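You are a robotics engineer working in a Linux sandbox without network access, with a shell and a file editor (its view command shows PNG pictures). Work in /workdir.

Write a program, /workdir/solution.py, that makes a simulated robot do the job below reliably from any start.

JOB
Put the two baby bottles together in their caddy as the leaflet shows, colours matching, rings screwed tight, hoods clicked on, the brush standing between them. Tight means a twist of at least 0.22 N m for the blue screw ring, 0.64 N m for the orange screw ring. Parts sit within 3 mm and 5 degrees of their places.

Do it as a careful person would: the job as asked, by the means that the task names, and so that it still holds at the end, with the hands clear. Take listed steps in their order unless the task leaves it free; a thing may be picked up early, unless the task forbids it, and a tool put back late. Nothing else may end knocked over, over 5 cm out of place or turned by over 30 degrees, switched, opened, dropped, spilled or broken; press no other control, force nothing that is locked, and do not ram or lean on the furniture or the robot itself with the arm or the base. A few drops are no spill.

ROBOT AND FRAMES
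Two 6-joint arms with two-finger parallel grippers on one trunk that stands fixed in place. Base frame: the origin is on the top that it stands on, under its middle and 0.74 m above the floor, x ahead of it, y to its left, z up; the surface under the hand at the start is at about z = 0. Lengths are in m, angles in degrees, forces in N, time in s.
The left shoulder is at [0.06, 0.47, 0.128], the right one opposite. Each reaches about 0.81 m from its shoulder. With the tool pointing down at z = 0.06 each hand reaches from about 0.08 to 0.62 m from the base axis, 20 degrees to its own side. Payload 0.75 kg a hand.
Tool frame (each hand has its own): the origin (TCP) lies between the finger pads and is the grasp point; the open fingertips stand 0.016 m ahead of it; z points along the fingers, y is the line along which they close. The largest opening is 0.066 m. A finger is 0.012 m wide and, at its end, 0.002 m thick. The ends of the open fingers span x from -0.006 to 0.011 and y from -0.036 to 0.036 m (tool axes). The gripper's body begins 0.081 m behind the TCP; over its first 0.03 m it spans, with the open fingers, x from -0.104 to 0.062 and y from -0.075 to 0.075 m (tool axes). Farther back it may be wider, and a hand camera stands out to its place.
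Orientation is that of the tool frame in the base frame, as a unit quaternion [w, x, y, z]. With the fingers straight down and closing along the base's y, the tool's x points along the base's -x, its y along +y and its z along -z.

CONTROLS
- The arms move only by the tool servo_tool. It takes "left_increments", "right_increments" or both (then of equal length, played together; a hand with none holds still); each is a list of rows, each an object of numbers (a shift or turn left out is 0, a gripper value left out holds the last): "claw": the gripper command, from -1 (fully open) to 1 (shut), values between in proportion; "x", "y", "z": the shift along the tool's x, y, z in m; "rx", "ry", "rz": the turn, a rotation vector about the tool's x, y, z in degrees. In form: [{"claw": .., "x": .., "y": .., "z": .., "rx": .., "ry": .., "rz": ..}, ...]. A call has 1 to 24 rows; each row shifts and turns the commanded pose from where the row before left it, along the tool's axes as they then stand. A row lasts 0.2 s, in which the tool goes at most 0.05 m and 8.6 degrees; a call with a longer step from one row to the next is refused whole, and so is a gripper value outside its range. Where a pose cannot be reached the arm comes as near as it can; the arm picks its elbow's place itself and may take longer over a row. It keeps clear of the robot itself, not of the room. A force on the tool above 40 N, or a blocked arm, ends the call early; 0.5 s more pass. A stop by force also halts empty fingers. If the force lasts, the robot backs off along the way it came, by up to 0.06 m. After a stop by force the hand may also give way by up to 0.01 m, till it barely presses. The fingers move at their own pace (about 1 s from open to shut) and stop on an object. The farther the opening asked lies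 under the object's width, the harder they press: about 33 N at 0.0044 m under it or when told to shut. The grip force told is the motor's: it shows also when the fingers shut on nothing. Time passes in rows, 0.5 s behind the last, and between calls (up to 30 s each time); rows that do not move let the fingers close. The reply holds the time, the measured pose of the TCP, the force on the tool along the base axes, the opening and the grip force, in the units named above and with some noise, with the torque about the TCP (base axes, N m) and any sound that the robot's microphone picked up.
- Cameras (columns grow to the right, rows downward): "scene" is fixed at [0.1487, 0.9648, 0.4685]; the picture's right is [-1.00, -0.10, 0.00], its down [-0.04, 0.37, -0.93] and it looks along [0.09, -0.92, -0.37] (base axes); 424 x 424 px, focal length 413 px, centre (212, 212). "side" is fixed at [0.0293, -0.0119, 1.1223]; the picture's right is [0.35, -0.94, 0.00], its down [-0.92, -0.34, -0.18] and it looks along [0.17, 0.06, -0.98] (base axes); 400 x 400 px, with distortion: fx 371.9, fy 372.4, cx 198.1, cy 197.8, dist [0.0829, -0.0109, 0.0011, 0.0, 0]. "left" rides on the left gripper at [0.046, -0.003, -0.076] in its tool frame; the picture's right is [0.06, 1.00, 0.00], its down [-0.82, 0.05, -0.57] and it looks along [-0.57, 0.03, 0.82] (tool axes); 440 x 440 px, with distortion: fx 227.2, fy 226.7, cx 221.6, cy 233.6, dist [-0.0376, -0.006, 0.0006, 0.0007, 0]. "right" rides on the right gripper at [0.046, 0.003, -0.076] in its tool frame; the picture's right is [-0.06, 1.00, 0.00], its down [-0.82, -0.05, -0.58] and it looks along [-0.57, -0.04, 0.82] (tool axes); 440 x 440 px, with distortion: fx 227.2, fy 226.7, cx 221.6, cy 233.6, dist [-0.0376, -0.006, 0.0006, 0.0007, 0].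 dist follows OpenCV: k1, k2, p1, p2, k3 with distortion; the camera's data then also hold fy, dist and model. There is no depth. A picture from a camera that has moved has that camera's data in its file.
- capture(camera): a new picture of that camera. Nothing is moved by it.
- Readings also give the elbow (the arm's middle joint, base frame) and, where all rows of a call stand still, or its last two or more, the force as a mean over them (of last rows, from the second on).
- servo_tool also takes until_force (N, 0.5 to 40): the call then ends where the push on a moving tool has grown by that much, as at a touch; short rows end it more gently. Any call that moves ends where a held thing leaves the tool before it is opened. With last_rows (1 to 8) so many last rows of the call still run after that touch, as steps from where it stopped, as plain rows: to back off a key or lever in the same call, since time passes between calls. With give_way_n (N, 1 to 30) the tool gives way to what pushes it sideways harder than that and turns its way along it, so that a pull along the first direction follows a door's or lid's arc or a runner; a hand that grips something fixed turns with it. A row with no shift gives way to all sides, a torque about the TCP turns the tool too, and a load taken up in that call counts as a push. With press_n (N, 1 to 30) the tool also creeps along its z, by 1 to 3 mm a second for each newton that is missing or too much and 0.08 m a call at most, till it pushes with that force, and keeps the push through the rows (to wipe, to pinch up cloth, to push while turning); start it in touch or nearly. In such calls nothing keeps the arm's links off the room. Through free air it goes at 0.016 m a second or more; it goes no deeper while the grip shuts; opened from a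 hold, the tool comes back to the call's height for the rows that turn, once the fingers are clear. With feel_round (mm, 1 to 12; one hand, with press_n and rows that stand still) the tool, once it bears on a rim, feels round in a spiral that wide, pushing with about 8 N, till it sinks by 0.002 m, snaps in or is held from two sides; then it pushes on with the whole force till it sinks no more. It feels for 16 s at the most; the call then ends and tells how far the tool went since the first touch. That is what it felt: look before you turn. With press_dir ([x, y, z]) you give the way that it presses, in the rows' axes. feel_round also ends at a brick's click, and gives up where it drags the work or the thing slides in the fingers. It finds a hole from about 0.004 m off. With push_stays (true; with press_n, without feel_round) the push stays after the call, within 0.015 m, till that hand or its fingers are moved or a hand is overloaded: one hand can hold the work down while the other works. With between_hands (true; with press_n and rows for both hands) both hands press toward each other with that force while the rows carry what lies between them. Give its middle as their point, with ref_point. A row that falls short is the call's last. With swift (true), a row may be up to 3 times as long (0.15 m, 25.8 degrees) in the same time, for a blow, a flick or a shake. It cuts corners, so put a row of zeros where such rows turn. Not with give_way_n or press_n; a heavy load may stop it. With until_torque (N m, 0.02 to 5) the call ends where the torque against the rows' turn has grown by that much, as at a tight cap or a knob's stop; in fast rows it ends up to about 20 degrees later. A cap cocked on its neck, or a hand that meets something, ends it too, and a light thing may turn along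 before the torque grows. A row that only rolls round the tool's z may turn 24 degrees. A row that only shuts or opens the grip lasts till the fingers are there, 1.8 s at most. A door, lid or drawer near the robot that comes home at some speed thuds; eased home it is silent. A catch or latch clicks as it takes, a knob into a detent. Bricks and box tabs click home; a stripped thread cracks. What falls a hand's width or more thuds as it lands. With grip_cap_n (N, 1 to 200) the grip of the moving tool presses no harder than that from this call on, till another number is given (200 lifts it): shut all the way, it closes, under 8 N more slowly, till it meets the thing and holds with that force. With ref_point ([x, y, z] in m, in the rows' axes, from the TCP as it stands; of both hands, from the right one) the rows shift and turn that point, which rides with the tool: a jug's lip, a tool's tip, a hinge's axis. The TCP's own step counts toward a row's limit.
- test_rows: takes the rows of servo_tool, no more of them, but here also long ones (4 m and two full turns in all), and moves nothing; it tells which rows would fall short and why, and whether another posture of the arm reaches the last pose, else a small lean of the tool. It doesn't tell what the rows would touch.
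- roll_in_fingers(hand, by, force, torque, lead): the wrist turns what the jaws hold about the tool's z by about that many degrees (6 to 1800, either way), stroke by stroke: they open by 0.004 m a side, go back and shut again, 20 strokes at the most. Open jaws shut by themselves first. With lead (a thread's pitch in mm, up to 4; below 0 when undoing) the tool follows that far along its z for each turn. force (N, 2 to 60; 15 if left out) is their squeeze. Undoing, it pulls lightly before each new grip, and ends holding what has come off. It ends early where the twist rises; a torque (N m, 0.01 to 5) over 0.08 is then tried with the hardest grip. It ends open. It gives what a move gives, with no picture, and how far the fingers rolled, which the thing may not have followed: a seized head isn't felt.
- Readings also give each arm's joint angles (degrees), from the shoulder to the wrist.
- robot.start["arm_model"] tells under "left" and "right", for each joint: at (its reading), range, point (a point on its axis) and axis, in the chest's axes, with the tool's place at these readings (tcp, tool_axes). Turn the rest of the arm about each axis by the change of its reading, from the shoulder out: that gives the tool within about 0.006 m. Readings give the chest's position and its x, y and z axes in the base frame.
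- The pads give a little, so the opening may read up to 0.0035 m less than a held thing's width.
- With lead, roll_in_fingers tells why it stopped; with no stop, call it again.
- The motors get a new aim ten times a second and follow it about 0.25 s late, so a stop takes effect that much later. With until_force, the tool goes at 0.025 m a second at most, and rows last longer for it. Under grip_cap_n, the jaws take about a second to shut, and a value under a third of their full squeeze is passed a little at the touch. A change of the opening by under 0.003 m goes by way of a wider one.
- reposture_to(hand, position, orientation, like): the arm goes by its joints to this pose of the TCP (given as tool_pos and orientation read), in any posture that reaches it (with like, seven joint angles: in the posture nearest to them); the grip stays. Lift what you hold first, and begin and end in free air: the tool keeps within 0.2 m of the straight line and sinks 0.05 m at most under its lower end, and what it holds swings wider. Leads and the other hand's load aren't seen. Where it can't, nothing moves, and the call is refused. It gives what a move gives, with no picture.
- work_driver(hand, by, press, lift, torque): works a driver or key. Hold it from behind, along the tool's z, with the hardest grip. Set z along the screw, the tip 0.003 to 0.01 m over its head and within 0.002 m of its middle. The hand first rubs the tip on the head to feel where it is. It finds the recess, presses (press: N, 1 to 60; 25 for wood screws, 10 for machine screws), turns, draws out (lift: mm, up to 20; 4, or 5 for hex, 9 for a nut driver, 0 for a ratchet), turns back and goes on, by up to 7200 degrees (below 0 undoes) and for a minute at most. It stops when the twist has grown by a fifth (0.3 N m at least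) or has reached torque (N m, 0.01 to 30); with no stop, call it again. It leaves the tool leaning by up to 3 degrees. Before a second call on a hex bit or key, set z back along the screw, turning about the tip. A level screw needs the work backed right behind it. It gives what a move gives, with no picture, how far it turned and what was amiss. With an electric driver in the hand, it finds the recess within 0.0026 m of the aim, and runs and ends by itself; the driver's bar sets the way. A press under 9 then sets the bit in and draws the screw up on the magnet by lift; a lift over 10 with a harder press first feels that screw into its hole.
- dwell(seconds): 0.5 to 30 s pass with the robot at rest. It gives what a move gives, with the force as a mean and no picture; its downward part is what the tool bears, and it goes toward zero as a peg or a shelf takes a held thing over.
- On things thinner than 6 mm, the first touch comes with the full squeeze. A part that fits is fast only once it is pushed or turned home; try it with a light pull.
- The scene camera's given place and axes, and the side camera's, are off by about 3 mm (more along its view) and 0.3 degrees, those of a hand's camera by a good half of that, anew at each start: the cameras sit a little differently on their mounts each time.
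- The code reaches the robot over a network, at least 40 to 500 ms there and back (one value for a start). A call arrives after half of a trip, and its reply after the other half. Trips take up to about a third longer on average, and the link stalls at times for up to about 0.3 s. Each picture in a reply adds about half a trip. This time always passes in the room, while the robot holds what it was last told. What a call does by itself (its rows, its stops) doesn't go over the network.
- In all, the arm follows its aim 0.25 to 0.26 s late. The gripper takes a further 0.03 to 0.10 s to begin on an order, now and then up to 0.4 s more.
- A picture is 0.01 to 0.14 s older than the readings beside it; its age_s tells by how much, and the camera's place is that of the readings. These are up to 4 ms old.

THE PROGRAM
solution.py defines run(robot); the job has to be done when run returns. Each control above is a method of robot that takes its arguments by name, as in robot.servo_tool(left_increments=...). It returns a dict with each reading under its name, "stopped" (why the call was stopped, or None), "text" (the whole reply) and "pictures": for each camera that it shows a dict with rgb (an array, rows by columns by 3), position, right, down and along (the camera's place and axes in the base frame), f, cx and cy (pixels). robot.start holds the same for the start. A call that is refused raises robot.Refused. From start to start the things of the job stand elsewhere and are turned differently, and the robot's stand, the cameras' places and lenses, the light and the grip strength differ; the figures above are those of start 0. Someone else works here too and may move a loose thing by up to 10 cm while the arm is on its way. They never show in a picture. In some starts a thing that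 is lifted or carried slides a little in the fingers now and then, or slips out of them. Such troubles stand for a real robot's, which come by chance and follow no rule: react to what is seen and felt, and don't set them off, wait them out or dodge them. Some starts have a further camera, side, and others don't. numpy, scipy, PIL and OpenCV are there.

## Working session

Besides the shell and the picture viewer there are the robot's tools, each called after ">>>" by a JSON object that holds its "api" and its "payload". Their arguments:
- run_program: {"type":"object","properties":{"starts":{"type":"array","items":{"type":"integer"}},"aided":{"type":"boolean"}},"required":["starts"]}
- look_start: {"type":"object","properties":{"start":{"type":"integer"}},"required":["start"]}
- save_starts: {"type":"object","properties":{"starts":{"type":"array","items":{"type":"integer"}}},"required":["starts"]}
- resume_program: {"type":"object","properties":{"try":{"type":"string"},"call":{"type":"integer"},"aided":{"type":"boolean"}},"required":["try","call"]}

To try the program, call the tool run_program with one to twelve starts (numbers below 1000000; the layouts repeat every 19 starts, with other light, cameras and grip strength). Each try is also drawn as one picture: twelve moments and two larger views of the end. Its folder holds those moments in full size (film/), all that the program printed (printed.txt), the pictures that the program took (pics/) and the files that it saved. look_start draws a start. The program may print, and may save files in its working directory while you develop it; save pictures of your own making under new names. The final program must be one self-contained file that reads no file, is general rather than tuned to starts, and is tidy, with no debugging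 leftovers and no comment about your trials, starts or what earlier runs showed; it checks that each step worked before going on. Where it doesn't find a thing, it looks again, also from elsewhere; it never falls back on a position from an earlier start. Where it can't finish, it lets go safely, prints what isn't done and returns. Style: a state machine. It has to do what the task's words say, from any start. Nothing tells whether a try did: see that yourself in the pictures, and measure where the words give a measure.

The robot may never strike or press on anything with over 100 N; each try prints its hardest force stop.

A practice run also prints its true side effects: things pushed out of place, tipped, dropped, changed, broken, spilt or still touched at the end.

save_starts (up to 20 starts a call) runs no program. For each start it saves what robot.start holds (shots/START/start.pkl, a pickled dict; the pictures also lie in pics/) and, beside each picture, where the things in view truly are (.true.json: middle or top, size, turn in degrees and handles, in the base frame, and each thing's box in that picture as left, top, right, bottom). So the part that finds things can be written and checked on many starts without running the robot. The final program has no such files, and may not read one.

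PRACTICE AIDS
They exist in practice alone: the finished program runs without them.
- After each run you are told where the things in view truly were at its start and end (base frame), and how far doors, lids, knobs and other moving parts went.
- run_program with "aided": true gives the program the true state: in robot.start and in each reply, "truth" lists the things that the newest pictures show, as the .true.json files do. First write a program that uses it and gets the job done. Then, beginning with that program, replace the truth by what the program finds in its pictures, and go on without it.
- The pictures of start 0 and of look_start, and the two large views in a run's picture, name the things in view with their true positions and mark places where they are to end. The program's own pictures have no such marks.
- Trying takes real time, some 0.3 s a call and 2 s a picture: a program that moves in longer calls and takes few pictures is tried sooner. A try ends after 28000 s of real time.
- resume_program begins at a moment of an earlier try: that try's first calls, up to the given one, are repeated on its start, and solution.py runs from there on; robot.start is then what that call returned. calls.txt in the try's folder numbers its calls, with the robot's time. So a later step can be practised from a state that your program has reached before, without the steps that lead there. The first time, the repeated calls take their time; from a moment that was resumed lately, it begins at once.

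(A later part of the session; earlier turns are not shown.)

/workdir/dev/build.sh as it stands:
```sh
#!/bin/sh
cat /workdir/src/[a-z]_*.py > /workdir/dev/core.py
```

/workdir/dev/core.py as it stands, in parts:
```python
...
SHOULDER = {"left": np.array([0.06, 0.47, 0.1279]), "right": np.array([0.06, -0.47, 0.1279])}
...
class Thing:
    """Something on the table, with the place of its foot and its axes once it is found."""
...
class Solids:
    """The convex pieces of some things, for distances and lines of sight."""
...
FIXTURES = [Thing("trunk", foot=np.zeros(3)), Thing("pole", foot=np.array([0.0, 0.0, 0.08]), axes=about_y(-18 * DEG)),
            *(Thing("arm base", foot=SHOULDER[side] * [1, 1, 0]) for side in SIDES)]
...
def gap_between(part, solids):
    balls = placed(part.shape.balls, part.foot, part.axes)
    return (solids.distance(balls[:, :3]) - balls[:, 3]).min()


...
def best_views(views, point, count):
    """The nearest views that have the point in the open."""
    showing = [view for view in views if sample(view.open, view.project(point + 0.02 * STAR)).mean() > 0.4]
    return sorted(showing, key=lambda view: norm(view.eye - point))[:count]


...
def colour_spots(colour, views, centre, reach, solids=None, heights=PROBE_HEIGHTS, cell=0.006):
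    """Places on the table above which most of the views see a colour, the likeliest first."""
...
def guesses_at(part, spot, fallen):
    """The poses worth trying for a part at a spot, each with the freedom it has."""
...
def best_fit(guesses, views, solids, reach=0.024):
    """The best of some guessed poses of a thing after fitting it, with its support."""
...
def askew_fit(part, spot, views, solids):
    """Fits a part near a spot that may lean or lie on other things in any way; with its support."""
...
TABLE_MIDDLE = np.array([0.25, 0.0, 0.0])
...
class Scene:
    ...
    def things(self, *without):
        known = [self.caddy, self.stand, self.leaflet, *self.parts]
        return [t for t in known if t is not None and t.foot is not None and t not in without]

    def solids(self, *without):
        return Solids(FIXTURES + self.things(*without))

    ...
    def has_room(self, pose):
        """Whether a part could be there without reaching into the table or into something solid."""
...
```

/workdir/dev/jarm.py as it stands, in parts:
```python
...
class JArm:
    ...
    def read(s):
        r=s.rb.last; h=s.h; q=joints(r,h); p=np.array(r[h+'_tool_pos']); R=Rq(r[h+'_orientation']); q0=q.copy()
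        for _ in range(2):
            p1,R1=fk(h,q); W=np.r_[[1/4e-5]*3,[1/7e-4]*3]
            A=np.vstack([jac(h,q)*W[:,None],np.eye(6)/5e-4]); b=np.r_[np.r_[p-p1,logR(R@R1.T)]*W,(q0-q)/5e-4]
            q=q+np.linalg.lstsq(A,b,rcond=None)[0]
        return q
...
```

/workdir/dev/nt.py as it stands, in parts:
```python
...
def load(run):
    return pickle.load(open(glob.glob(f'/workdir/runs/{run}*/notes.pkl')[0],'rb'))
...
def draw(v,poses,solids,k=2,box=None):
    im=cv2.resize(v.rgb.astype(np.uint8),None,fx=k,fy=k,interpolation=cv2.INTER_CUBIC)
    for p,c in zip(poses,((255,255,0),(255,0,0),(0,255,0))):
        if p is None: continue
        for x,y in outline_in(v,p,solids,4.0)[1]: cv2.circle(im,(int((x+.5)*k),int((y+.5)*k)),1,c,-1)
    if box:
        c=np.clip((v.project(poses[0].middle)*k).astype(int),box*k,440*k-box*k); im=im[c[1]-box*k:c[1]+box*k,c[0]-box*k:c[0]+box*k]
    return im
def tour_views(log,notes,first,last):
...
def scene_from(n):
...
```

```bash
cd /workdir; cat src/a_head.py src/k_job.py
```

```text
"""Assembles two baby bottles in their caddy: bottles, vent tubes, teats, rings, hoods, brush.

The hand cameras find the caddy, which also calibrates both arms, and then the parts. A state
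machine fetches one part after the other, checks the grip, places the part and checks its seat.
Lengths are in metres and angles in radians unless a name says otherwise.
"""
import collections
import functools
import itertools

import cv2
import numpy as np
from scipy.optimize import least_squares
from scipy.spatial.transform import Rotation

DEG = np.pi / 180
UP = np.array([0.0, 0.0, 1.0])
SIDES = ("left", "right")
OTHER = {"left": "right", "right": "left"}


class Trouble(Exception):
    """A step did not work; the state machine decides what follows."""


def norm(v):
    return np.sqrt(np.square(v).sum(-1))


def cross(a, b):
    a, b = np.asarray(a), np.asarray(b)
    return a[..., [1, 2, 0]] * b[..., [2, 0, 1]] - a[..., [2, 0, 1]] * b[..., [1, 2, 0]]


def unit(v):
    return v / np.maximum(norm(v), 1e-12)[..., None]


def turn(vector):
    return cv2.Rodrigues(np.asarray(vector, float))[0]


def turn_of(matrix):
    return Rotation.from_matrix(matrix).as_rotvec()


def about_y(a):
    c, s = np.cos(a), np.sin(a)
    return np.array([[c, 0, s], [0, 1, 0], [-s, 0, c]])


def about_z(a):
    c, s = np.cos(a), np.sin(a)
    return np.array([[c, -s, 0], [s, c, 0], [0, 0, 1]])


def flat(angle):
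    return np.array([np.cos(angle), np.sin(angle), 0.0])


def wrap(angle):
    return (angle + np.pi) % (2 * np.pi) - np.pi


def angle_between(a, b):
    return float(np.arccos(np.clip(a @ b, -1, 1)))


def aligning(a, b):
    """The smallest turn that takes direction a to direction b."""
    axis = cross(a, b)
    if norm(axis) < 1e-9:
        return np.eye(3) if a @ b > 0 else turn(np.pi * unit(cross(a, [0.6, 0.8, 0.1])))
    return turn(unit(axis) * angle_between(a, b))


def facing(heading, pitch=0.0):
    """Tool axes: fingers down, then leaned by pitch toward the heading; they close across it."""
    return about_z(heading) @ about_y(-pitch) @ np.diag([-1.0, 1.0, -1.0])




# ------------------------------------------------------------------------------ the state machine

MOST_TROUBLES = 30
MOST_FETCHES = 12
MOST_SEARCHES = 5
# For each part: from how far above its seat it is guided, and how far above it may be let go at the first and the last try.
PLACING = {"bottle": (0.030, 0.007, 0.009), "tube": (0.013, 0.0035, 0.013), "teat": (0.011, 0.003, 0.005),
           "ring": (0.026, 0.006, 0.008), "hood": (0.016, 0.004, 0.006), "brush": (0.030, 0.007, 0.009)}
PLACING_ASIDE = (0.012, 0.008, 0.010)
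TWIST_NEEDED = {"blue": 0.22, "orange": 0.64}
TWIST_MARGIN = 0.13
TIGHT_RING_HEIGHT = 0.116
THREAD_SWEEP = 590 * DEG


def pressing(force, twist=0.0):
    """The load of a tool that presses down and twists clockwise."""
    return np.array([0, 0, -force, 0, 0, -twist], float)


class Job:
    """Each state is a method that does one thing, checks it and returns the next state."""

    def __init__(self, robot):
        self.crew = Crew(robot)
        self.arms, self.scene = self.crew.arms, self.crew.scene
        self.planner = Planner(self.arms, self.scene)
        self.fastened, self.fetches = set(), collections.Counter()
        self.troubles = self.rounds = self.searches = 0
        self.slot = self.part = self.origin = self.target = self.station = self.carried = None
        self.to_seat, self.patience = False, 0

    @property
    def arm(self):
        return self.arms[self.station.side]

    def run(self):
        state = self.survey
        while state and self.troubles < MOST_TROUBLES + 6:
            try:
                state = state()
            except Trouble as trouble:
                print(f"{state.__name__}: {trouble}")
                self.troubles += 1
                if state not in (self.survey, self.search, self.choose, self.recover, self.finish):
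                    self.planner.failed.append(self.station)
                state = self.recover
        left = [" ".join(filter(None, slot[::-1])) for slot in self.open_slots()]
        print("Not done: " + ", ".join(left) if left else "The job is done.")

    def open_slots(self):
        return [slot for slot in SLOTS
                if slot not in self.scene.seated or (slot[0] in ("ring", "hood") and slot not in self.fastened)]

    def close_views(self, part):
        return self.crew.views_from(self.arm, self.planner.viewpoints(part, self.station.side))

    # Finding the things.

    def survey(self):
        """Looks the table over with both arms, calibrates them on the caddy and finds everything."""
        self.rounds += 1
        views = [view for arm in self.arms.values() for view in self.crew.tour(arm, self.rounds - 1)]
        calibration = Calibration(views)
        if not calibration.solve():
            raise Trouble("the caddy was not seen well enough")
        for side, arm in self.arms.items():
            arm.calibrate(calibration.errors[side])
        self.scene.caddy = calibration.caddy
        if not self.scene.take_stock(views):
            raise Trouble("not everything was found")
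        return self.choose

    def search(self):
        """Looks for the parts in doubt, first with the arm that worked last."""
        self.rounds += 1
        views = []
        for side in (self.station.side, OTHER[self.station.side]) if self.station else SIDES:
            views += self.crew.tour(self.arms[side], self.rounds - 1)
            self.scene.track_caddy(views)
            if self.scene.take_stock(views):
                return self.choose
        raise Trouble("not found: " + (", ".join(map(str, self.scene.doubted)) or "the caddy, the stand or the leaflet"))

    def choose(self):
        """Takes up the first step of the leaflet that is not done."""
        self.searches = 0 if self.scene.known else self.searches + 1
        if self.troubles >= MOST_TROUBLES or self.searches > MOST_SEARCHES:
            return self.finish
        if not self.scene.known:
            return self.search if self.scene.caddy else self.survey
        if not self.open_slots():
            return self.finish
        self.slot = self.open_slots()[0]
        self.fetches[self.slot] += 1
        if self.fetches[self.slot] > MOST_FETCHES:
            return self.finish
        if self.slot in self.scene.seated:
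            self.part = self.scene.seated[self.slot]
            return self.run_down if self.part.kind == "ring" else self.click
        part = self.scene.part_for(self.slot)
        seat = self.scene.seat(self.slot, part)
        self.part, self.station, self.target = self.planner.next_move(part, seat)
        if not self.station:
            self.scene.doubt(self.part)
            raise Trouble(f"no arm can bring the {self.part} to its place")
        self.to_seat = self.target is seat
        return self.approach

    # Moving a part.

    def approach(self):
        """Brings the open hand over the part and makes sure that the part is still there."""
        part, expected = self.part, self.part.at(self.part.foot)
        arm = self.crew.arrive(self.station)
        p, R = arm.pose
        if R[2, 2] > -0.8:
            arm.slide(p - 0.5 * HOVER * UP)
        if not self.scene.confirm(part, [self.crew.look(arm)]):
            if not self.scene.confirm(part, self.close_views(part)):
                self.scene.doubt(part)
                raise Trouble(f"the {part} is not where it was")
            self.crew.arrive(self.station)
        return self.grasp if part.is_near(expected, 0.006) else self.choose

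    def grasp(self):
        arm, part, grip = self.arm, self.part, self.station.grip
        self.crew.close_in(self.station, part)
        expected = part.at(part.foot)
        self.scene.confirm(part, [self.crew.look(arm)])
        if not part.is_near(expected, 0.005):
            raise Trouble(f"the {part} is not between the fingers")
        arm.settle(*grip.tool_near(part, arm.pose[1]), across=0.0015, along=0.0015, point=PAD, tries=2)
        arm.set_gap(0)
        if abs(arm.gap - grip.width + 0.001) > 0.004:
            self.scene.doubt(part)
            raise Trouble(f"the fingers did not close on the {part}")
        grip.take(part, *arm.pose)
        grip.centre()
        self.carried, self.origin, self.patience = part, part.at(part.foot), 2
        self.crew.link.sounds.clear()
        return self.carry

    def carry(self):
        """Lifts the part and takes it over its target, or over a free spot if this grip cannot get there."""
        arm, part, grip = self.arm, self.part, self.station.grip
        if self.crew.engaged.pop(arm.side, None):
            p, R = arm.pose
            arm.reach_for(p + HOVER * UP, R)
        for target in [self.target, self.origin] + self.planner.rests(part):
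            station = self.planner.nearest(self.planner.reachable(arm.side, grip, target, part, least_room=0.0))
            if station:
                self.station, self.target, self.to_seat = station, target, self.to_seat and target is self.target
                self.crew.go(arm, station.path[-1], part, grip)
                return self.put_down
        raise Trouble(f"there is no place to put the {part}")

    def tool_at_target(self):
        """Looks at the part in the hand and at the caddy; returns where the tool has to go."""
        arm, part, grip = self.arm, self.part, self.station.grip
        view = self.crew.look(arm)
        if arm.gap < EMPTY:
            raise Trouble(f"the {part} is no longer in the hand")
        pose, support = held_fit(grip.part_at(*view.tool), view, self.scene.solids(part))
        if support > GONE:
            grip.take(pose, *view.tool)
        part.move_to(grip.part_at(*view.tool))
        if self.to_seat:
            self.scene.track_caddy([view])
            expected, self.target = self.target, self.scene.seat(self.slot, part)
            if self.scene.caddy_lost:
                self.target, self.to_seat = self.origin, False
            if norm(self.target.foot - expected.foot) > 0.01:
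                raise Trouble("the caddy is not where it was")
        return grip.tool_near(self.target, arm.chain.pose(self.station.path[0])[1])

    def put_down(self):
        """Lines the part up just above its place and lowers it till it bears; tries anew if it catches."""
        arm, part, grip = self.arm, self.part, self.station.grip
        entry, *slacks = PLACING[part.kind] if self.to_seat else PLACING_ASIDE
        p, R = self.tool_at_target()
        self.crew.engaged[arm.side] = self.station
        arm.settle(p + HOVER * UP, R, across=0.005, along=0.01, point=grip.held.foot, tries=2)
        for slack in np.linspace(*slacks, 4):
            arm.slide(p + entry * UP, R)
            arm.settle(p + entry * UP, R, across=0.002, along=0.004, point=grip.held.foot, tries=2)
            p, R = self.tool_at_target()
            arm.settle(p + entry * UP, R, across=0.0006, along=0.004, point=grip.held.foot, tries=5)
            if any(arm.sink_to(p[2] + entry / 2) for _ in range(2)):
                arm.sink_to(p[2] - 0.004 * self.to_seat)
            part.move_to(grip.part_at(*arm.pose))
            if arm.pose[0][2] < p[2] + slack:
                self.carried = None
                part.move_to(self.target)
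                self.crew.back_off(arm)
                return self.check_seat if self.to_seat else self.check_rest
            arm.slide(p + (entry + 0.012) * UP, R)
        raise Trouble(f"the {part} does not go down to its place")

    def check_rest(self):
        if not self.scene.confirm(self.part, self.close_views(self.part)):
            self.scene.doubt(self.part)
            raise Trouble(f"the {self.part} did not stay where it was put")
        return self.choose

    def check_seat(self):
        """A part that does not sit right stays a loose one, to be fetched and placed again."""
        part = self.part
        part.move_to(self.scene.seat(self.slot, part))
        views = self.close_views(part)
        self.scene.track_caddy(views)
        sits = self.scene.in_seat(self.slot, part, views)
        if sits is None:
            self.scene.doubt(part)
        if not sits:
            raise Trouble(f"the {part} does not sit in its place")
        return self.choose

    # Fastening.

    def ring_in_place(self):
        return self.part.at(np.r_[self.part.centre_at(NECK_HEIGHT)[:2], TIGHT_RING_HEIGHT], np.eye(3))

    def wind_back(self, arm, stroke):
        """Takes the open hand back around the ring to the start of its stroke."""
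        arm.set_gap(FULL_GAP)
        path = [station.path[0] for station in stroke]
        reached = int(np.argmin([travel(arm.q, q) for q in path]))
        arm.follow(path[reached::-1])
        arm.settle(*arm.chain.pose(path[0]), across=0.001, along=0.0015, point=PAD)

    def run_down(self):
        """One hand turns the ring down, pressing so that the well keeps the bottle from turning along."""
        ring = self.ring_in_place()
        stroke = self.planner.running_down(ring)
        self.station = stroke[0]
        arm = self.crew.arrive(self.station)
        self.crew.close_in(self.station, ring)
        for count in range(int(np.ceil(THREAD_SWEEP / SPIN_STEP / (len(stroke) - 1)))):
            if count:
                self.wind_back(arm, stroke)
            self.grip_ring(arm)
            arm.follow([arm.q], load=pressing(15), rest=1)
            resisted = arm.follow([station.path[0] for station in stroke[1:]], load=pressing(15), until_torque=0.15)
            arm.relax()
            if resisted:
                break
        self.crew.back_off(arm)
        return self.tighten

    def grip_ring(self, arm):
        arm.set_gap(0)
        if abs(arm.gap - GRIP_SITE["ring"][0] + 0.001) > 0.005:
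            raise Trouble(f"the fingers did not close on the {self.part}")

    def tighten(self):
        """One hand holds the bottle and feels the twist while the other turns the ring."""
        ring, wanted = self.ring_in_place(), TWIST_NEEDED[self.slot[1]] + TWIST_MARGIN
        bottle = self.scene.seated["bottle", self.slot[1]].at(np.r_[ring.foot[:2], SEAT_HEIGHT["bottle"]], np.eye(3))
        hold, stroke = self.planner.tightening(bottle, ring)
        self.station = hold
        holder = self.crew.arrive(hold)
        self.crew.close_in(hold, bottle)
        holder.set_gap(0)
        if abs(holder.gap - HOLDING_SITE[0] + 0.001) > 0.005:
            raise Trouble(f"the fingers did not close on the {bottle}")
        self.station = stroke[0]
        turner, sweep = self.crew.arrive(stroke[0]), SPIN_STEP * (len(stroke) - 1)
        self.crew.close_in(stroke[0], ring)
        for count in range(int(THREAD_SWEEP / sweep)):
            if count:
                self.wind_back(turner, stroke)
            self.grip_ring(turner)
            if self.twist_ring(holder, turner, ring, sweep, wanted):
                self.fastened.add(self.slot)
                break
        for arm in (turner, holder):
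            self.crew.back_off(arm)
            self.crew.park(arm)
        if self.slot not in self.fastened:
            raise Trouble(f"the {ring} does not become tight")
        self.part.move_to(ring)
        return self.choose

    def twist_ring(self, holder, turner, ring, sweep, wanted):
        """Turns in small steps; returns whether the holding hand came to feel the wanted twist."""
        (p, R), held = turner.pose, holder.q
        angle, twist = 0.0, 0.0
        while angle < sweep and twist < wanted:
            angle += (1.3 if twist > 0.1 else 4) * DEG
            swing = about_z(-angle)
            q = turner.chain.posture(ring.foot + swing @ (p - ring.foot), swing @ R, turner.q[4] < 0)
            if not within_limits(q, -3 * DEG):
                break
            if twist > 0.1:
                holder.follow([held], load=pressing(0, -twist), rest=0)
            turner.follow([q], load=pressing(4, twist))
            twist = max(-holder.twist, 0.0)
        for share in (0.5, 0.0):
            holder.follow([held], load=pressing(0, -share * twist), rest=0)
            turner.follow([turner.q], load=pressing(0, share * twist), rest=1)
        return twist >= wanted

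    def click(self):
        """Presses the hood down with the shut fingers until it is heard to snap on."""
        hood, link = self.part, self.crew.link
        if not link.heard("snap"):
            self.station = self.planner.nearest(self.planner.upright_stations(hood, (0.0, hood.shape.height + 0.003)))
            arm = self.crew.arrive(self.station)
            self.crew.close_in(self.station, hood)
            p, R = arm.pose
            touching = arm.chain.straight(arm.q, p - 0.004 * UP, R)
            for force in (4, 10, 18, 26):
                if touching and not link.heard("snap"):
                    arm.follow(touching, step=0.006, load=pressing(force))
            self.crew.back_off(arm)
        if not link.heard("snap"):
            del self.scene.seated[self.slot]
            raise Trouble(f"the {hood} did not click")
        self.fastened.add(self.slot)
        return self.choose

    # Ending.

    def finish(self):
        for arm in self.arms.values():
            self.crew.park(arm)

    def recover(self):
        """Goes on with a part that is still in the hand, or puts it back; otherwise frees the hands and starts the step anew."""
        if self.carried and self.arm.gap > EMPTY:
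            self.patience -= 1
            if self.patience < 0 or self.troubles >= MOST_TROUBLES:
                self.target, self.to_seat = self.origin, False
            return self.carry if self.patience > -3 else self.let_go
        lost, self.carried = self.carried, None
        last_held = lost and self.station.grip.part_at(*self.arm.pose)
        over_seat = lost and self.to_seat and norm((last_held.middle - self.target.middle)[:2]) < 0.02
        for side in reversed(list(self.crew.engaged)):
            self.crew.back_off(self.arms[side])
        if over_seat:
            return self.check_seat
        if lost:
            self.scene.doubt(lost)
            lost.foot = None
        return self.choose

    def let_go(self):
        """Lowers a part that cannot be placed till it bears on something, and releases it there."""
        arm, part = self.arm, self.carried
        self.carried, self.crew.engaged[arm.side] = None, self.station
        self.scene.doubt(part)
        pose = self.station.grip.part_at(*arm.pose)
        arm.grope(arm.pose[0] - UP * (pose.foot[2] - pose.shape.lowest(pose.axis)))
        part.move_to(self.station.grip.part_at(*arm.pose))
        self.crew.back_off(arm)
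        return self.choose


def run(robot):
    Job(robot).run()
```

```bash
cd /workdir/dev; cat nt.py; cat t57.py; grep -n "not found\|no arm\|DROP\|drop" ../runs/040_start83/printed.txt | cut -c1-160 | tail -12; ls ../runs/040_start83; ls ../runs/040_start83/pics | tail -5
```

```text
from core import *
import pickle,glob,os,sys,time
from mont import mont
np.set_printoptions(suppress=True,linewidth=220,precision=2)
def load(run):
    return pickle.load(open(glob.glob(f'/workdir/runs/{run}*/notes.pkl')[0],'rb'))
def view_of(log,ref):
    i,side,joints,gap,errors,grey=ref; pic=dict(log[i][2]['pic']); pic['rgb']=cv2.imdecode(pic['rgb'],-1)
    v=View(pic,side,joints,gap,errors); v.grey=grey; return v
def thing(t): return Thing(*t)
def others(n,part):
    T=[thing(t) for t in n['things']]; same=[t for t in T if (t.kind,t.colour)==(part.kind,part.colour)]
    if same: T.remove(min(same,key=lambda t:norm(t.middle-part.middle)))
    return Solids(FIXTURES+T)
def draw(v,poses,solids,k=2,box=None):
    im=cv2.resize(v.rgb.astype(np.uint8),None,fx=k,fy=k,interpolation=cv2.INTER_CUBIC)
    for p,c in zip(poses,((255,255,0),(255,0,0),(0,255,0))):
        if p is None: continue
        for x,y in outline_in(v,p,solids,4.0)[1]: cv2.circle(im,(int((x+.5)*k),int((y+.5)*k)),1,c,-1)
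    if box:
        c=np.clip((v.project(poses[0].middle)*k).astype(int),box*k,440*k-box*k); im=im[c[1]-box*k:c[1]+box*k,c[0]-box*k:c[0]+box*k]
    return im
def tour_views(log,notes,first,last):
    idx=[i for i,(n,k,r) in enumerate(log) if n=='capture']; refs={}
    for n in notes:
        for v in n['views']: refs[v[1]]=v
    out=[]
    for w in range(first,last+1):
        i=idx[w-1]; side=log[i][1]['camera']
        class L: state=[r for n,k,r in log[:i+1] if 'left_tool_pos' in r][-1]
        a=Arm(L,side)
        out.append(view_of(log,(i,side,a.joints_read(),a.gap,refs[side][4],refs[side][5])))
    return out
def note_before(log,notes,pic):
    idx=[i for i,(n,k,r) in enumerate(log) if n=='capture']
    return [n for n in notes if n['views'][-1][0]<=idx[pic-1]][-1]
def scene_from(n):
    T=[thing(t) for t in n['things']]; sc=Scene(); sc.caddy,sc.stand,sc.leaflet=T[:3]; sc.doubted=[]
    for p in sc.parts:
        c=[t for t in T if (t.kind,t.colour)==(p.kind,p.colour)]
        if c: p.move_to(c[0]); T.remove(c[0])
        else: sc.doubted.append(p)
    for slot in SLOTS:
        for p in sc.loose:
            try: s=sc.seat(slot,p)
            except KeyError: break
            if p.kind==slot[0] and p.foot is not None and norm(p.foot-s.foot)<.007: sc.seated[slot]=p; break
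    return sc
from nt import *
run=sys.argv[1]; log,notes=load(run); idx=[i for i,(n,k,r) in enumerate(log) if n=='capture']
ims=[]
for pic in map(int,sys.argv[2:]):
    n=[n for n in notes if n['views'][-1][0]==idx[pic-1]][0]
    v=view_of(log,n['views'][-1]); part=thing(n['part']); fit=n['fit'] and thing(n['fit'])
    ims.append(draw(v,[part,fit],others(n,part),3,73))
cv2.imwrite('/workdir/v/a.png',np.hstack(ims)[...,::-1])
5:search: not found: green tube
6:search: not found: green tube
7:search: not found: green tube
8:search: not found: green tube
9:search: not found: green tube
calls.txt
film
film.png
notes.pkl
out.txt
pics
printed.txt
solution.py
381_right.png
383_right.json
383_right.png
385_right.json
385_right.png
```

```bash
cd /workdir; cat src/e_view.py; grep -v "^ *$" runs/040_start77/printed.txt | cut -c1-170 | tail -14
```

```text
# -------------------------------------------------------------------------------------- vision

TABLE_SPOTS = np.array([[x, y, 0.0] for x in np.arange(0, 0.46, 0.015) for y in np.arange(-0.45, 0.46, 0.015)])
STAR = unit(np.array([v for v in itertools.product((-1, 0, 1), repeat=3) if any(v)], float))

# Against the table's grey: the hues of a colour (degrees), and the saturations where it begins and ends.
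COLOURS = {"blue": (105, 165, 0.11, 9), "green": (-172, -135, 0.14, 9), "purple": (-4, 75, 0.12, 9),
           "orange": (-66, -5, 0.2, 9), "wood": (-78, -56, 0.3, 1.2), "cream": (-100, -56, 0.08, 0.47)}


def ramp(values, middle, width):
    return np.clip((values - middle) / width + 0.5, 0, 1)


def chroma(rgb):
    level = np.log(rgb + 8)
    return level[..., ::2] - level[..., 1:2]


def sample(image, pixels):
    """The image's values at an array of (column, row) positions."""
    listed = pixels.reshape(-1, 2).astype(np.float32)
    rows = listed[None] if 0 < len(listed) < 30000 else np.resize(listed, (len(listed) // 1024 + 1, 1024, 2))
    values = cv2.remap(image, rows, None, cv2.INTER_LINEAR, borderMode=cv2.BORDER_CONSTANT)
    return values.reshape(-1, *image.shape[2:])[:len(listed)].reshape(pixels.shape[:-1] + image.shape[2:])


class View:
    """A picture of a hand camera, with the place that it was taken from."""

    def __init__(self, picture, side, joints, gap, errors):
        self.side, self.joints = side, joints
        self.rgb = picture["rgb"].astype(np.float32)
        self.focal = np.array([picture["f"], picture.get("fy", picture["f"])])
        self.centre = np.array([picture["cx"], picture["cy"]]) - 0.5
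        self.dist = np.array(picture.get("dist", np.zeros(5)), float)
        p, R = Chain(side).pose(joints)
        axes = Rotation.from_matrix(np.array([picture["right"], picture["down"], picture["along"]]).T).as_matrix()
        self.mount = R.T @ (picture["position"] - p), R.T @ axes
        self.place(errors)
        self.open = self.beside_fingers(gap)
        darkest = self.rgb.min(2)
        self.grey, self.colours = np.zeros(2), {}
        self.tints = self.rgb @ np.array([[0.1, 0.1, 0.1], [0.7, -0.7, 0], [0.4, 0.4, -0.8]], np.float32).T
        self.white = darkest / np.percentile(darkest[self.open > 0], 90)

    def place(self, errors):
        """Corrects the camera's place by the errors of its arm."""
        self.tool = p, R = Chain(self.side, errors[12:]).pose(self.joints + errors[:6])
        self.eye, self.axes = p + R @ (self.mount[0] + errors[9:12]), R @ turn(errors[6:9]) @ self.mount[1]

    def project(self, points):
        local = (points - self.eye) @ self.axes
        depth = np.maximum(local[..., 2], 1e-4)
        x, y = local[..., 0] / depth, local[..., 1] / depth
        k1, k2, p1, p2, k3 = self.dist
        r2 = np.minimum(x * x + y * y, 3.0)
        radial = 1 + r2 * (k1 + r2 * (k2 + r2 * k3))
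        return np.stack([x * radial + 2 * p1 * x * y + p2 * (r2 + 2 * x * x),
                         y * radial + 2 * p2 * x * y + p1 * (r2 + 2 * y * y)], -1) * self.focal + self.centre

    def rays(self, pixels):
        normalised = (pixels - self.centre) / self.focal
        straight = cv2.undistortPoints(normalised.reshape(-1, 1, 2), np.eye(3), self.dist).reshape(-1, 2)
        return unit(np.c_[straight, np.ones(len(straight))] @ self.axes.T)

    def beside_fingers(self, gap):
        """A mask of the picture that is one where no finger stands in the way."""
        mask = np.zeros(self.rgb.shape[:2], np.uint8)
        mask[3:-3, 3:-3] = 1
        for finger in np.split(placed(hand_balls(gap)[-2 * len(FINGER_BALLS):], *self.tool), 2):
            for a in range(0, len(finger) - 3, 2):
                balls = finger[a:a + 5]
                rims = self.project(balls[:, None, :3] + balls[:, None, 3:] * STAR).reshape(-1, 2)
                cv2.fillConvexPoly(mask, cv2.convexHull(np.clip(rims, -2000, 2000).astype(np.int32)), 0)
        return mask.astype(np.float32)

    def table_chroma(self):
        pixels = self.project(TABLE_SPOTS)
        return chroma(sample(self.rgb, pixels[sample(self.open, pixels) > 0.99]))

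    def colour(self, name):
        """How well each pixel matches a colour, from nought to one."""
        if name not in self.colours:
            first, last, weakest, strongest = COLOURS[name]
            red, blue = np.moveaxis(chroma(cv2.GaussianBlur(self.rgb, (0, 0), 0.6)) - self.grey, -1, 0)
            hue, saturation = np.arctan2(blue, red) / DEG, np.hypot(red, blue)
            match = ramp(hue, first, 8) * ramp(-hue, -last, 8) * ramp(saturation, weakest, 0.6 * weakest)
            match *= ramp(-saturation, -strongest, 0.1) * ramp(self.rgb.max(2), 30, 20)
            self.colours[name] = (match * self.open).astype(np.float32)
        return self.colours[name]

    def edge_lines(self, points, tangents, normals):
        """Where points of an edge lie in the picture, and the picture's directions across it."""
        pixels, onward, outside = self.project(np.array([points, points + 1e-4 * tangents, points + 1e-4 * normals]))
        along = unit(onward - pixels)
        across = along[:, ::-1] * [-1, 1]
        return pixels, across * np.sign(np.sum((outside - pixels) * across, 1))[:, None]
check_seat: the blue ring does not sit in its place
carry: chaos
choose: no arm can bring the blue hood to its place
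choose: no arm can bring the blue hood to its place
choose: no arm can bring the blue hood to its place
choose: no arm can bring the blue hood to its place
choose: no arm can bring the blue hood to its place
choose: no arm can bring the blue hood to its place
choose: no arm can bring the blue hood to its place
choose: no arm can bring the blue hood to its place
choose: no arm can bring the blue hood to its place
choose: no arm can bring the blue hood to its place
choose: no arm can bring the blue hood to its place
Not done: blue hood, orange hood, brush
```

```bash
cd /workdir/dev; export OMP_NUM_THREADS=1 OPENBLAS_NUM_THREADS=1; cat > t72.py <<'E'
from nt import *
log,notes=load('040_start83')
idx=[i for i,(n,k,r) in enumerate(log) if n=='capture']; N=len(idx); print(N)
n=notes[-1]; sc=scene_from(n); print([str(p) for p in sc.doubted], list(sc.seated))
views=tour_views(log,notes,N-15,N)
t=Thing('tube','green')
tubes=[p for p in sc.parts if p.kind=='tube']
for p in tubes: print(p.foot, p.axis)
sp=colour_spots('green',views,TABLE_MIDDLE,0.6,None); print(np.array(sp[:6]))
sp2=colour_spots('green',views,TABLE_MIDDLE,0.6,sc.solids(*sc.doubted)); print(np.array(sp2[:6]))
print(SHOULDER)
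tr=[r for n,k,r in log if 'truth' in r]
print(len(tr))
E
python t72.py; grep -i "tube" ../runs/040_start83/out.txt | cut -c1-250 | head
```

```text
130
[] [('bottle', 'blue'), ('bottle', 'orange'), ('tube', 'blue')]
[0.23 0.1  0.06] [0. 0. 1.]
[0.31 0.08 0.01] [-0.24  0.93  0.26]
[[0.3  0.14 0.03]
 [0.18 0.47 0.03]
 [0.29 0.18 0.06]
 [0.16 0.47 0.09]
 [0.22 0.47 0.09]
 [0.2  0.47 0.06]]
[[0.18 0.47 0.03]
 [0.29 0.18 0.06]
 [0.16 0.47 0.09]
 [0.22 0.47 0.09]
 [0.2  0.47 0.06]
 [0.3  0.22 0.09]]
{'left': array([0.06, 0.47, 0.13]), 'right': array([ 0.06, -0.47,  0.13])}
341
  plan green tube left tilt 0 cost 0.5 seat [107.7, 223.3, 38.6]
approach  [call 153 pic 46 t=349 real 650] ('tube', 'blue')
grasp  [call 156 pic 47 t=354 real 657] ('tube', 'blue')
carry  [call 161 pic 48 t=364 real 669] ('tube', 'blue')
   CHAOS drop green tube row 5 [228.3, 97.0, 217.4]
recover  [call 164 pic 48 t=370 real 679] ('tube', 'blue')
check_seat  [call 164 pic 48 t=370 real 679] ('tube', 'blue')
  TROUBLE the green tube does not sit in its place
recover  [call 171 pic 50 t=384 real 701] ('tube', 'blue')
search  [call 171 pic 50 t=384 real 701] ('tube', 'blue')
```

```bash
cd /workdir/dev; export OMP_NUM_THREADS=1 OPENBLAS_NUM_THREADS=1; cat > t72.py <<'E'
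from nt import *
log,notes=load('040_start83')
idx=[i for i,(n,k,r) in enumerate(log) if n=='capture']; N=len(idx)
sc=scene_from(notes[-1]); views=tour_views(log,notes,N-15,N)
tube=[p for p in sc.loose if p.kind=='tube' and p.foot[2]<.05]
tr=[r for n,k,r in log if 'truth' in r][-1]['truth']
for t in tr:
    if 'tube' in str(t.get('name','')): print({k:(np.round(v,3) if isinstance(v,list) and v and isinstance(v[0],float) else v) for k,v in t.items() if k not in('box',)})
part=Thing('tube','green')
spot=np.array([.18,.47,.03])
for name,solids in (('with base',sc.solids()),('no base',Solids(FIXTURES[:2]+sc.things()))):
    for f in (best_fit(guesses_at(part,spot,True),views,solids), askew_fit(part,spot,views,solids)):
        p,s=f
        if p is not None: print(name,round(s,2),p.foot*1000,p.axis,'gap',round(gap_between(p,sc.solids())*1000,1),sc.has_room(p))
v=best_views(views,spot,4)
ims=[draw(x,[p],solids,3,55) for x in v]
cv2.imwrite('/workdir/v/a.png',np.hstack(ims)[...,::-1])
E
python t72.py
```

```text
{'name': 'green vent tube', 'centre': array([0.3 , 0.11, 0.01]), 'size': array([0.04, 0.04, 0.07]), 'yaw': 46.0, 'tilt': 74, 'foot_top_z': array([-0.02,  0.05])}
{'name': 'green vent tube', 'centre': array([0.15, 0.47, 0.01]), 'size': array([0.04, 0.04, 0.07]), 'yaw': 137.0, 'tilt': 75, 'foot_top_z': array([-0.03,  0.05])}
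with base 0.51 [120.07 450.93   3.66] [0.87 0.41 0.27] gap -16.7 False
with base 0.52 [119.53 445.48  12.72] [0.86 0.49 0.13] gap -14.8 False
no base 0.46 [119.83 451.61   3.66] [0.88 0.4  0.27] gap -16.7 False
no base 0.58 [119.86 449.96   7.17] [0.88 0.43 0.23] gap -16.7 False
```

View /workdir/v/a.png

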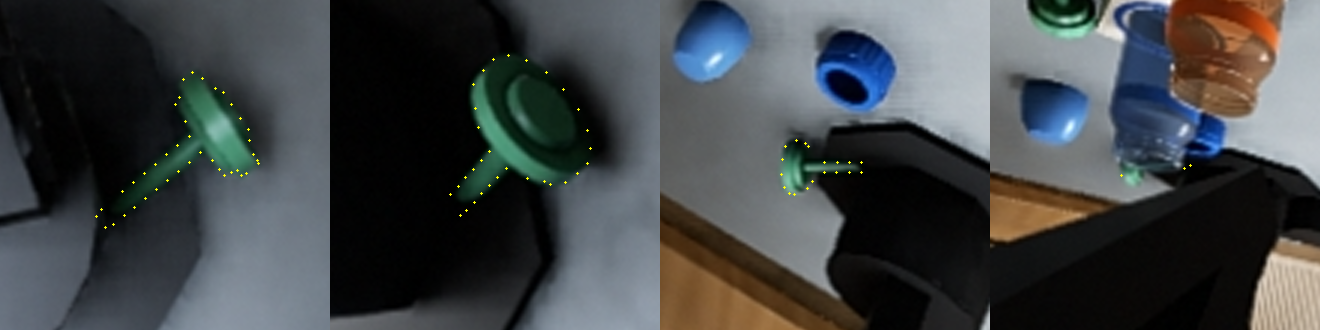

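```bash
cd /workdir; sh dev/build.sh; cp dev/core.py solution.py; cp solution.py keep/v2.py; diff keep/v1.py solution.py; md5sum solution.py; python -m pyflakes solution.py 2>/dev/null; python -c "import ast;ast.parse(open('solution.py').read())"; grep -n "open(\|imwrite\|pickle\|truth\|savez" solution.py
```

```text
528a529,534
>     def swung(self, swing, pivot):
>         return self.at(pivot + swing @ (self.foot - pivot), swing @ self.axes)
> 
>     def is_near(self, pose, distance):
>         return norm(self.middle - pose.middle) < distance and angle_between(self.axis, pose.axis) < 8 * DEG
> 
1198,1199c1204
<         rough = [slid_into_colour(part.at(p + swing @ (part.foot - p), swing @ part.axes), [view], solids, 0.014, 7, R.T[::2])
<                  for swing in swings]
---
>         rough = [slid_into_colour(part.swung(swing, p), [view], solids, 0.014, 7, R.T[::2]) for swing in swings]
1327c1332
<         """Fits a part again where it was; returns whether it is still there."""
---
>         """Fits a part again where it was, a lying one also rolled a little; returns whether it is still there."""
1329c1334,1336
<         fits = fitted(part, views, solids, freedom), best_fit([(part, freedom)], views, solids, 0.012)
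---
>         rolls = np.array([0, -7, 7, -14, 14] if norm(part.axis[:2]) > 0.5 else [0]) * DEG
>         guesses = [(part.swung(about_z(roll), part.middle), freedom) for roll in rolls]
>         fits = fitted(part, views, solids, freedom), best_fit(guesses, views, solids, 0.012)
1870c1877
<         part, expected = self.part, self.part.middle
---
>         part, expected = self.part, self.part.at(self.part.foot)
1880c1887
<         return self.grasp if norm(part.middle - expected) < 0.006 else self.choose
---
>         return self.grasp if part.is_near(expected, 0.006) else self.choose
1885c1892
<         expected = part.middle
---
>         expected = part.at(part.foot)
1887c1894
<         if norm(part.middle - expected) > 0.005:
---
>         if not part.is_near(expected, 0.005):
ec98f12b856a9f368a7fc1ddce09412c  solution.py
```

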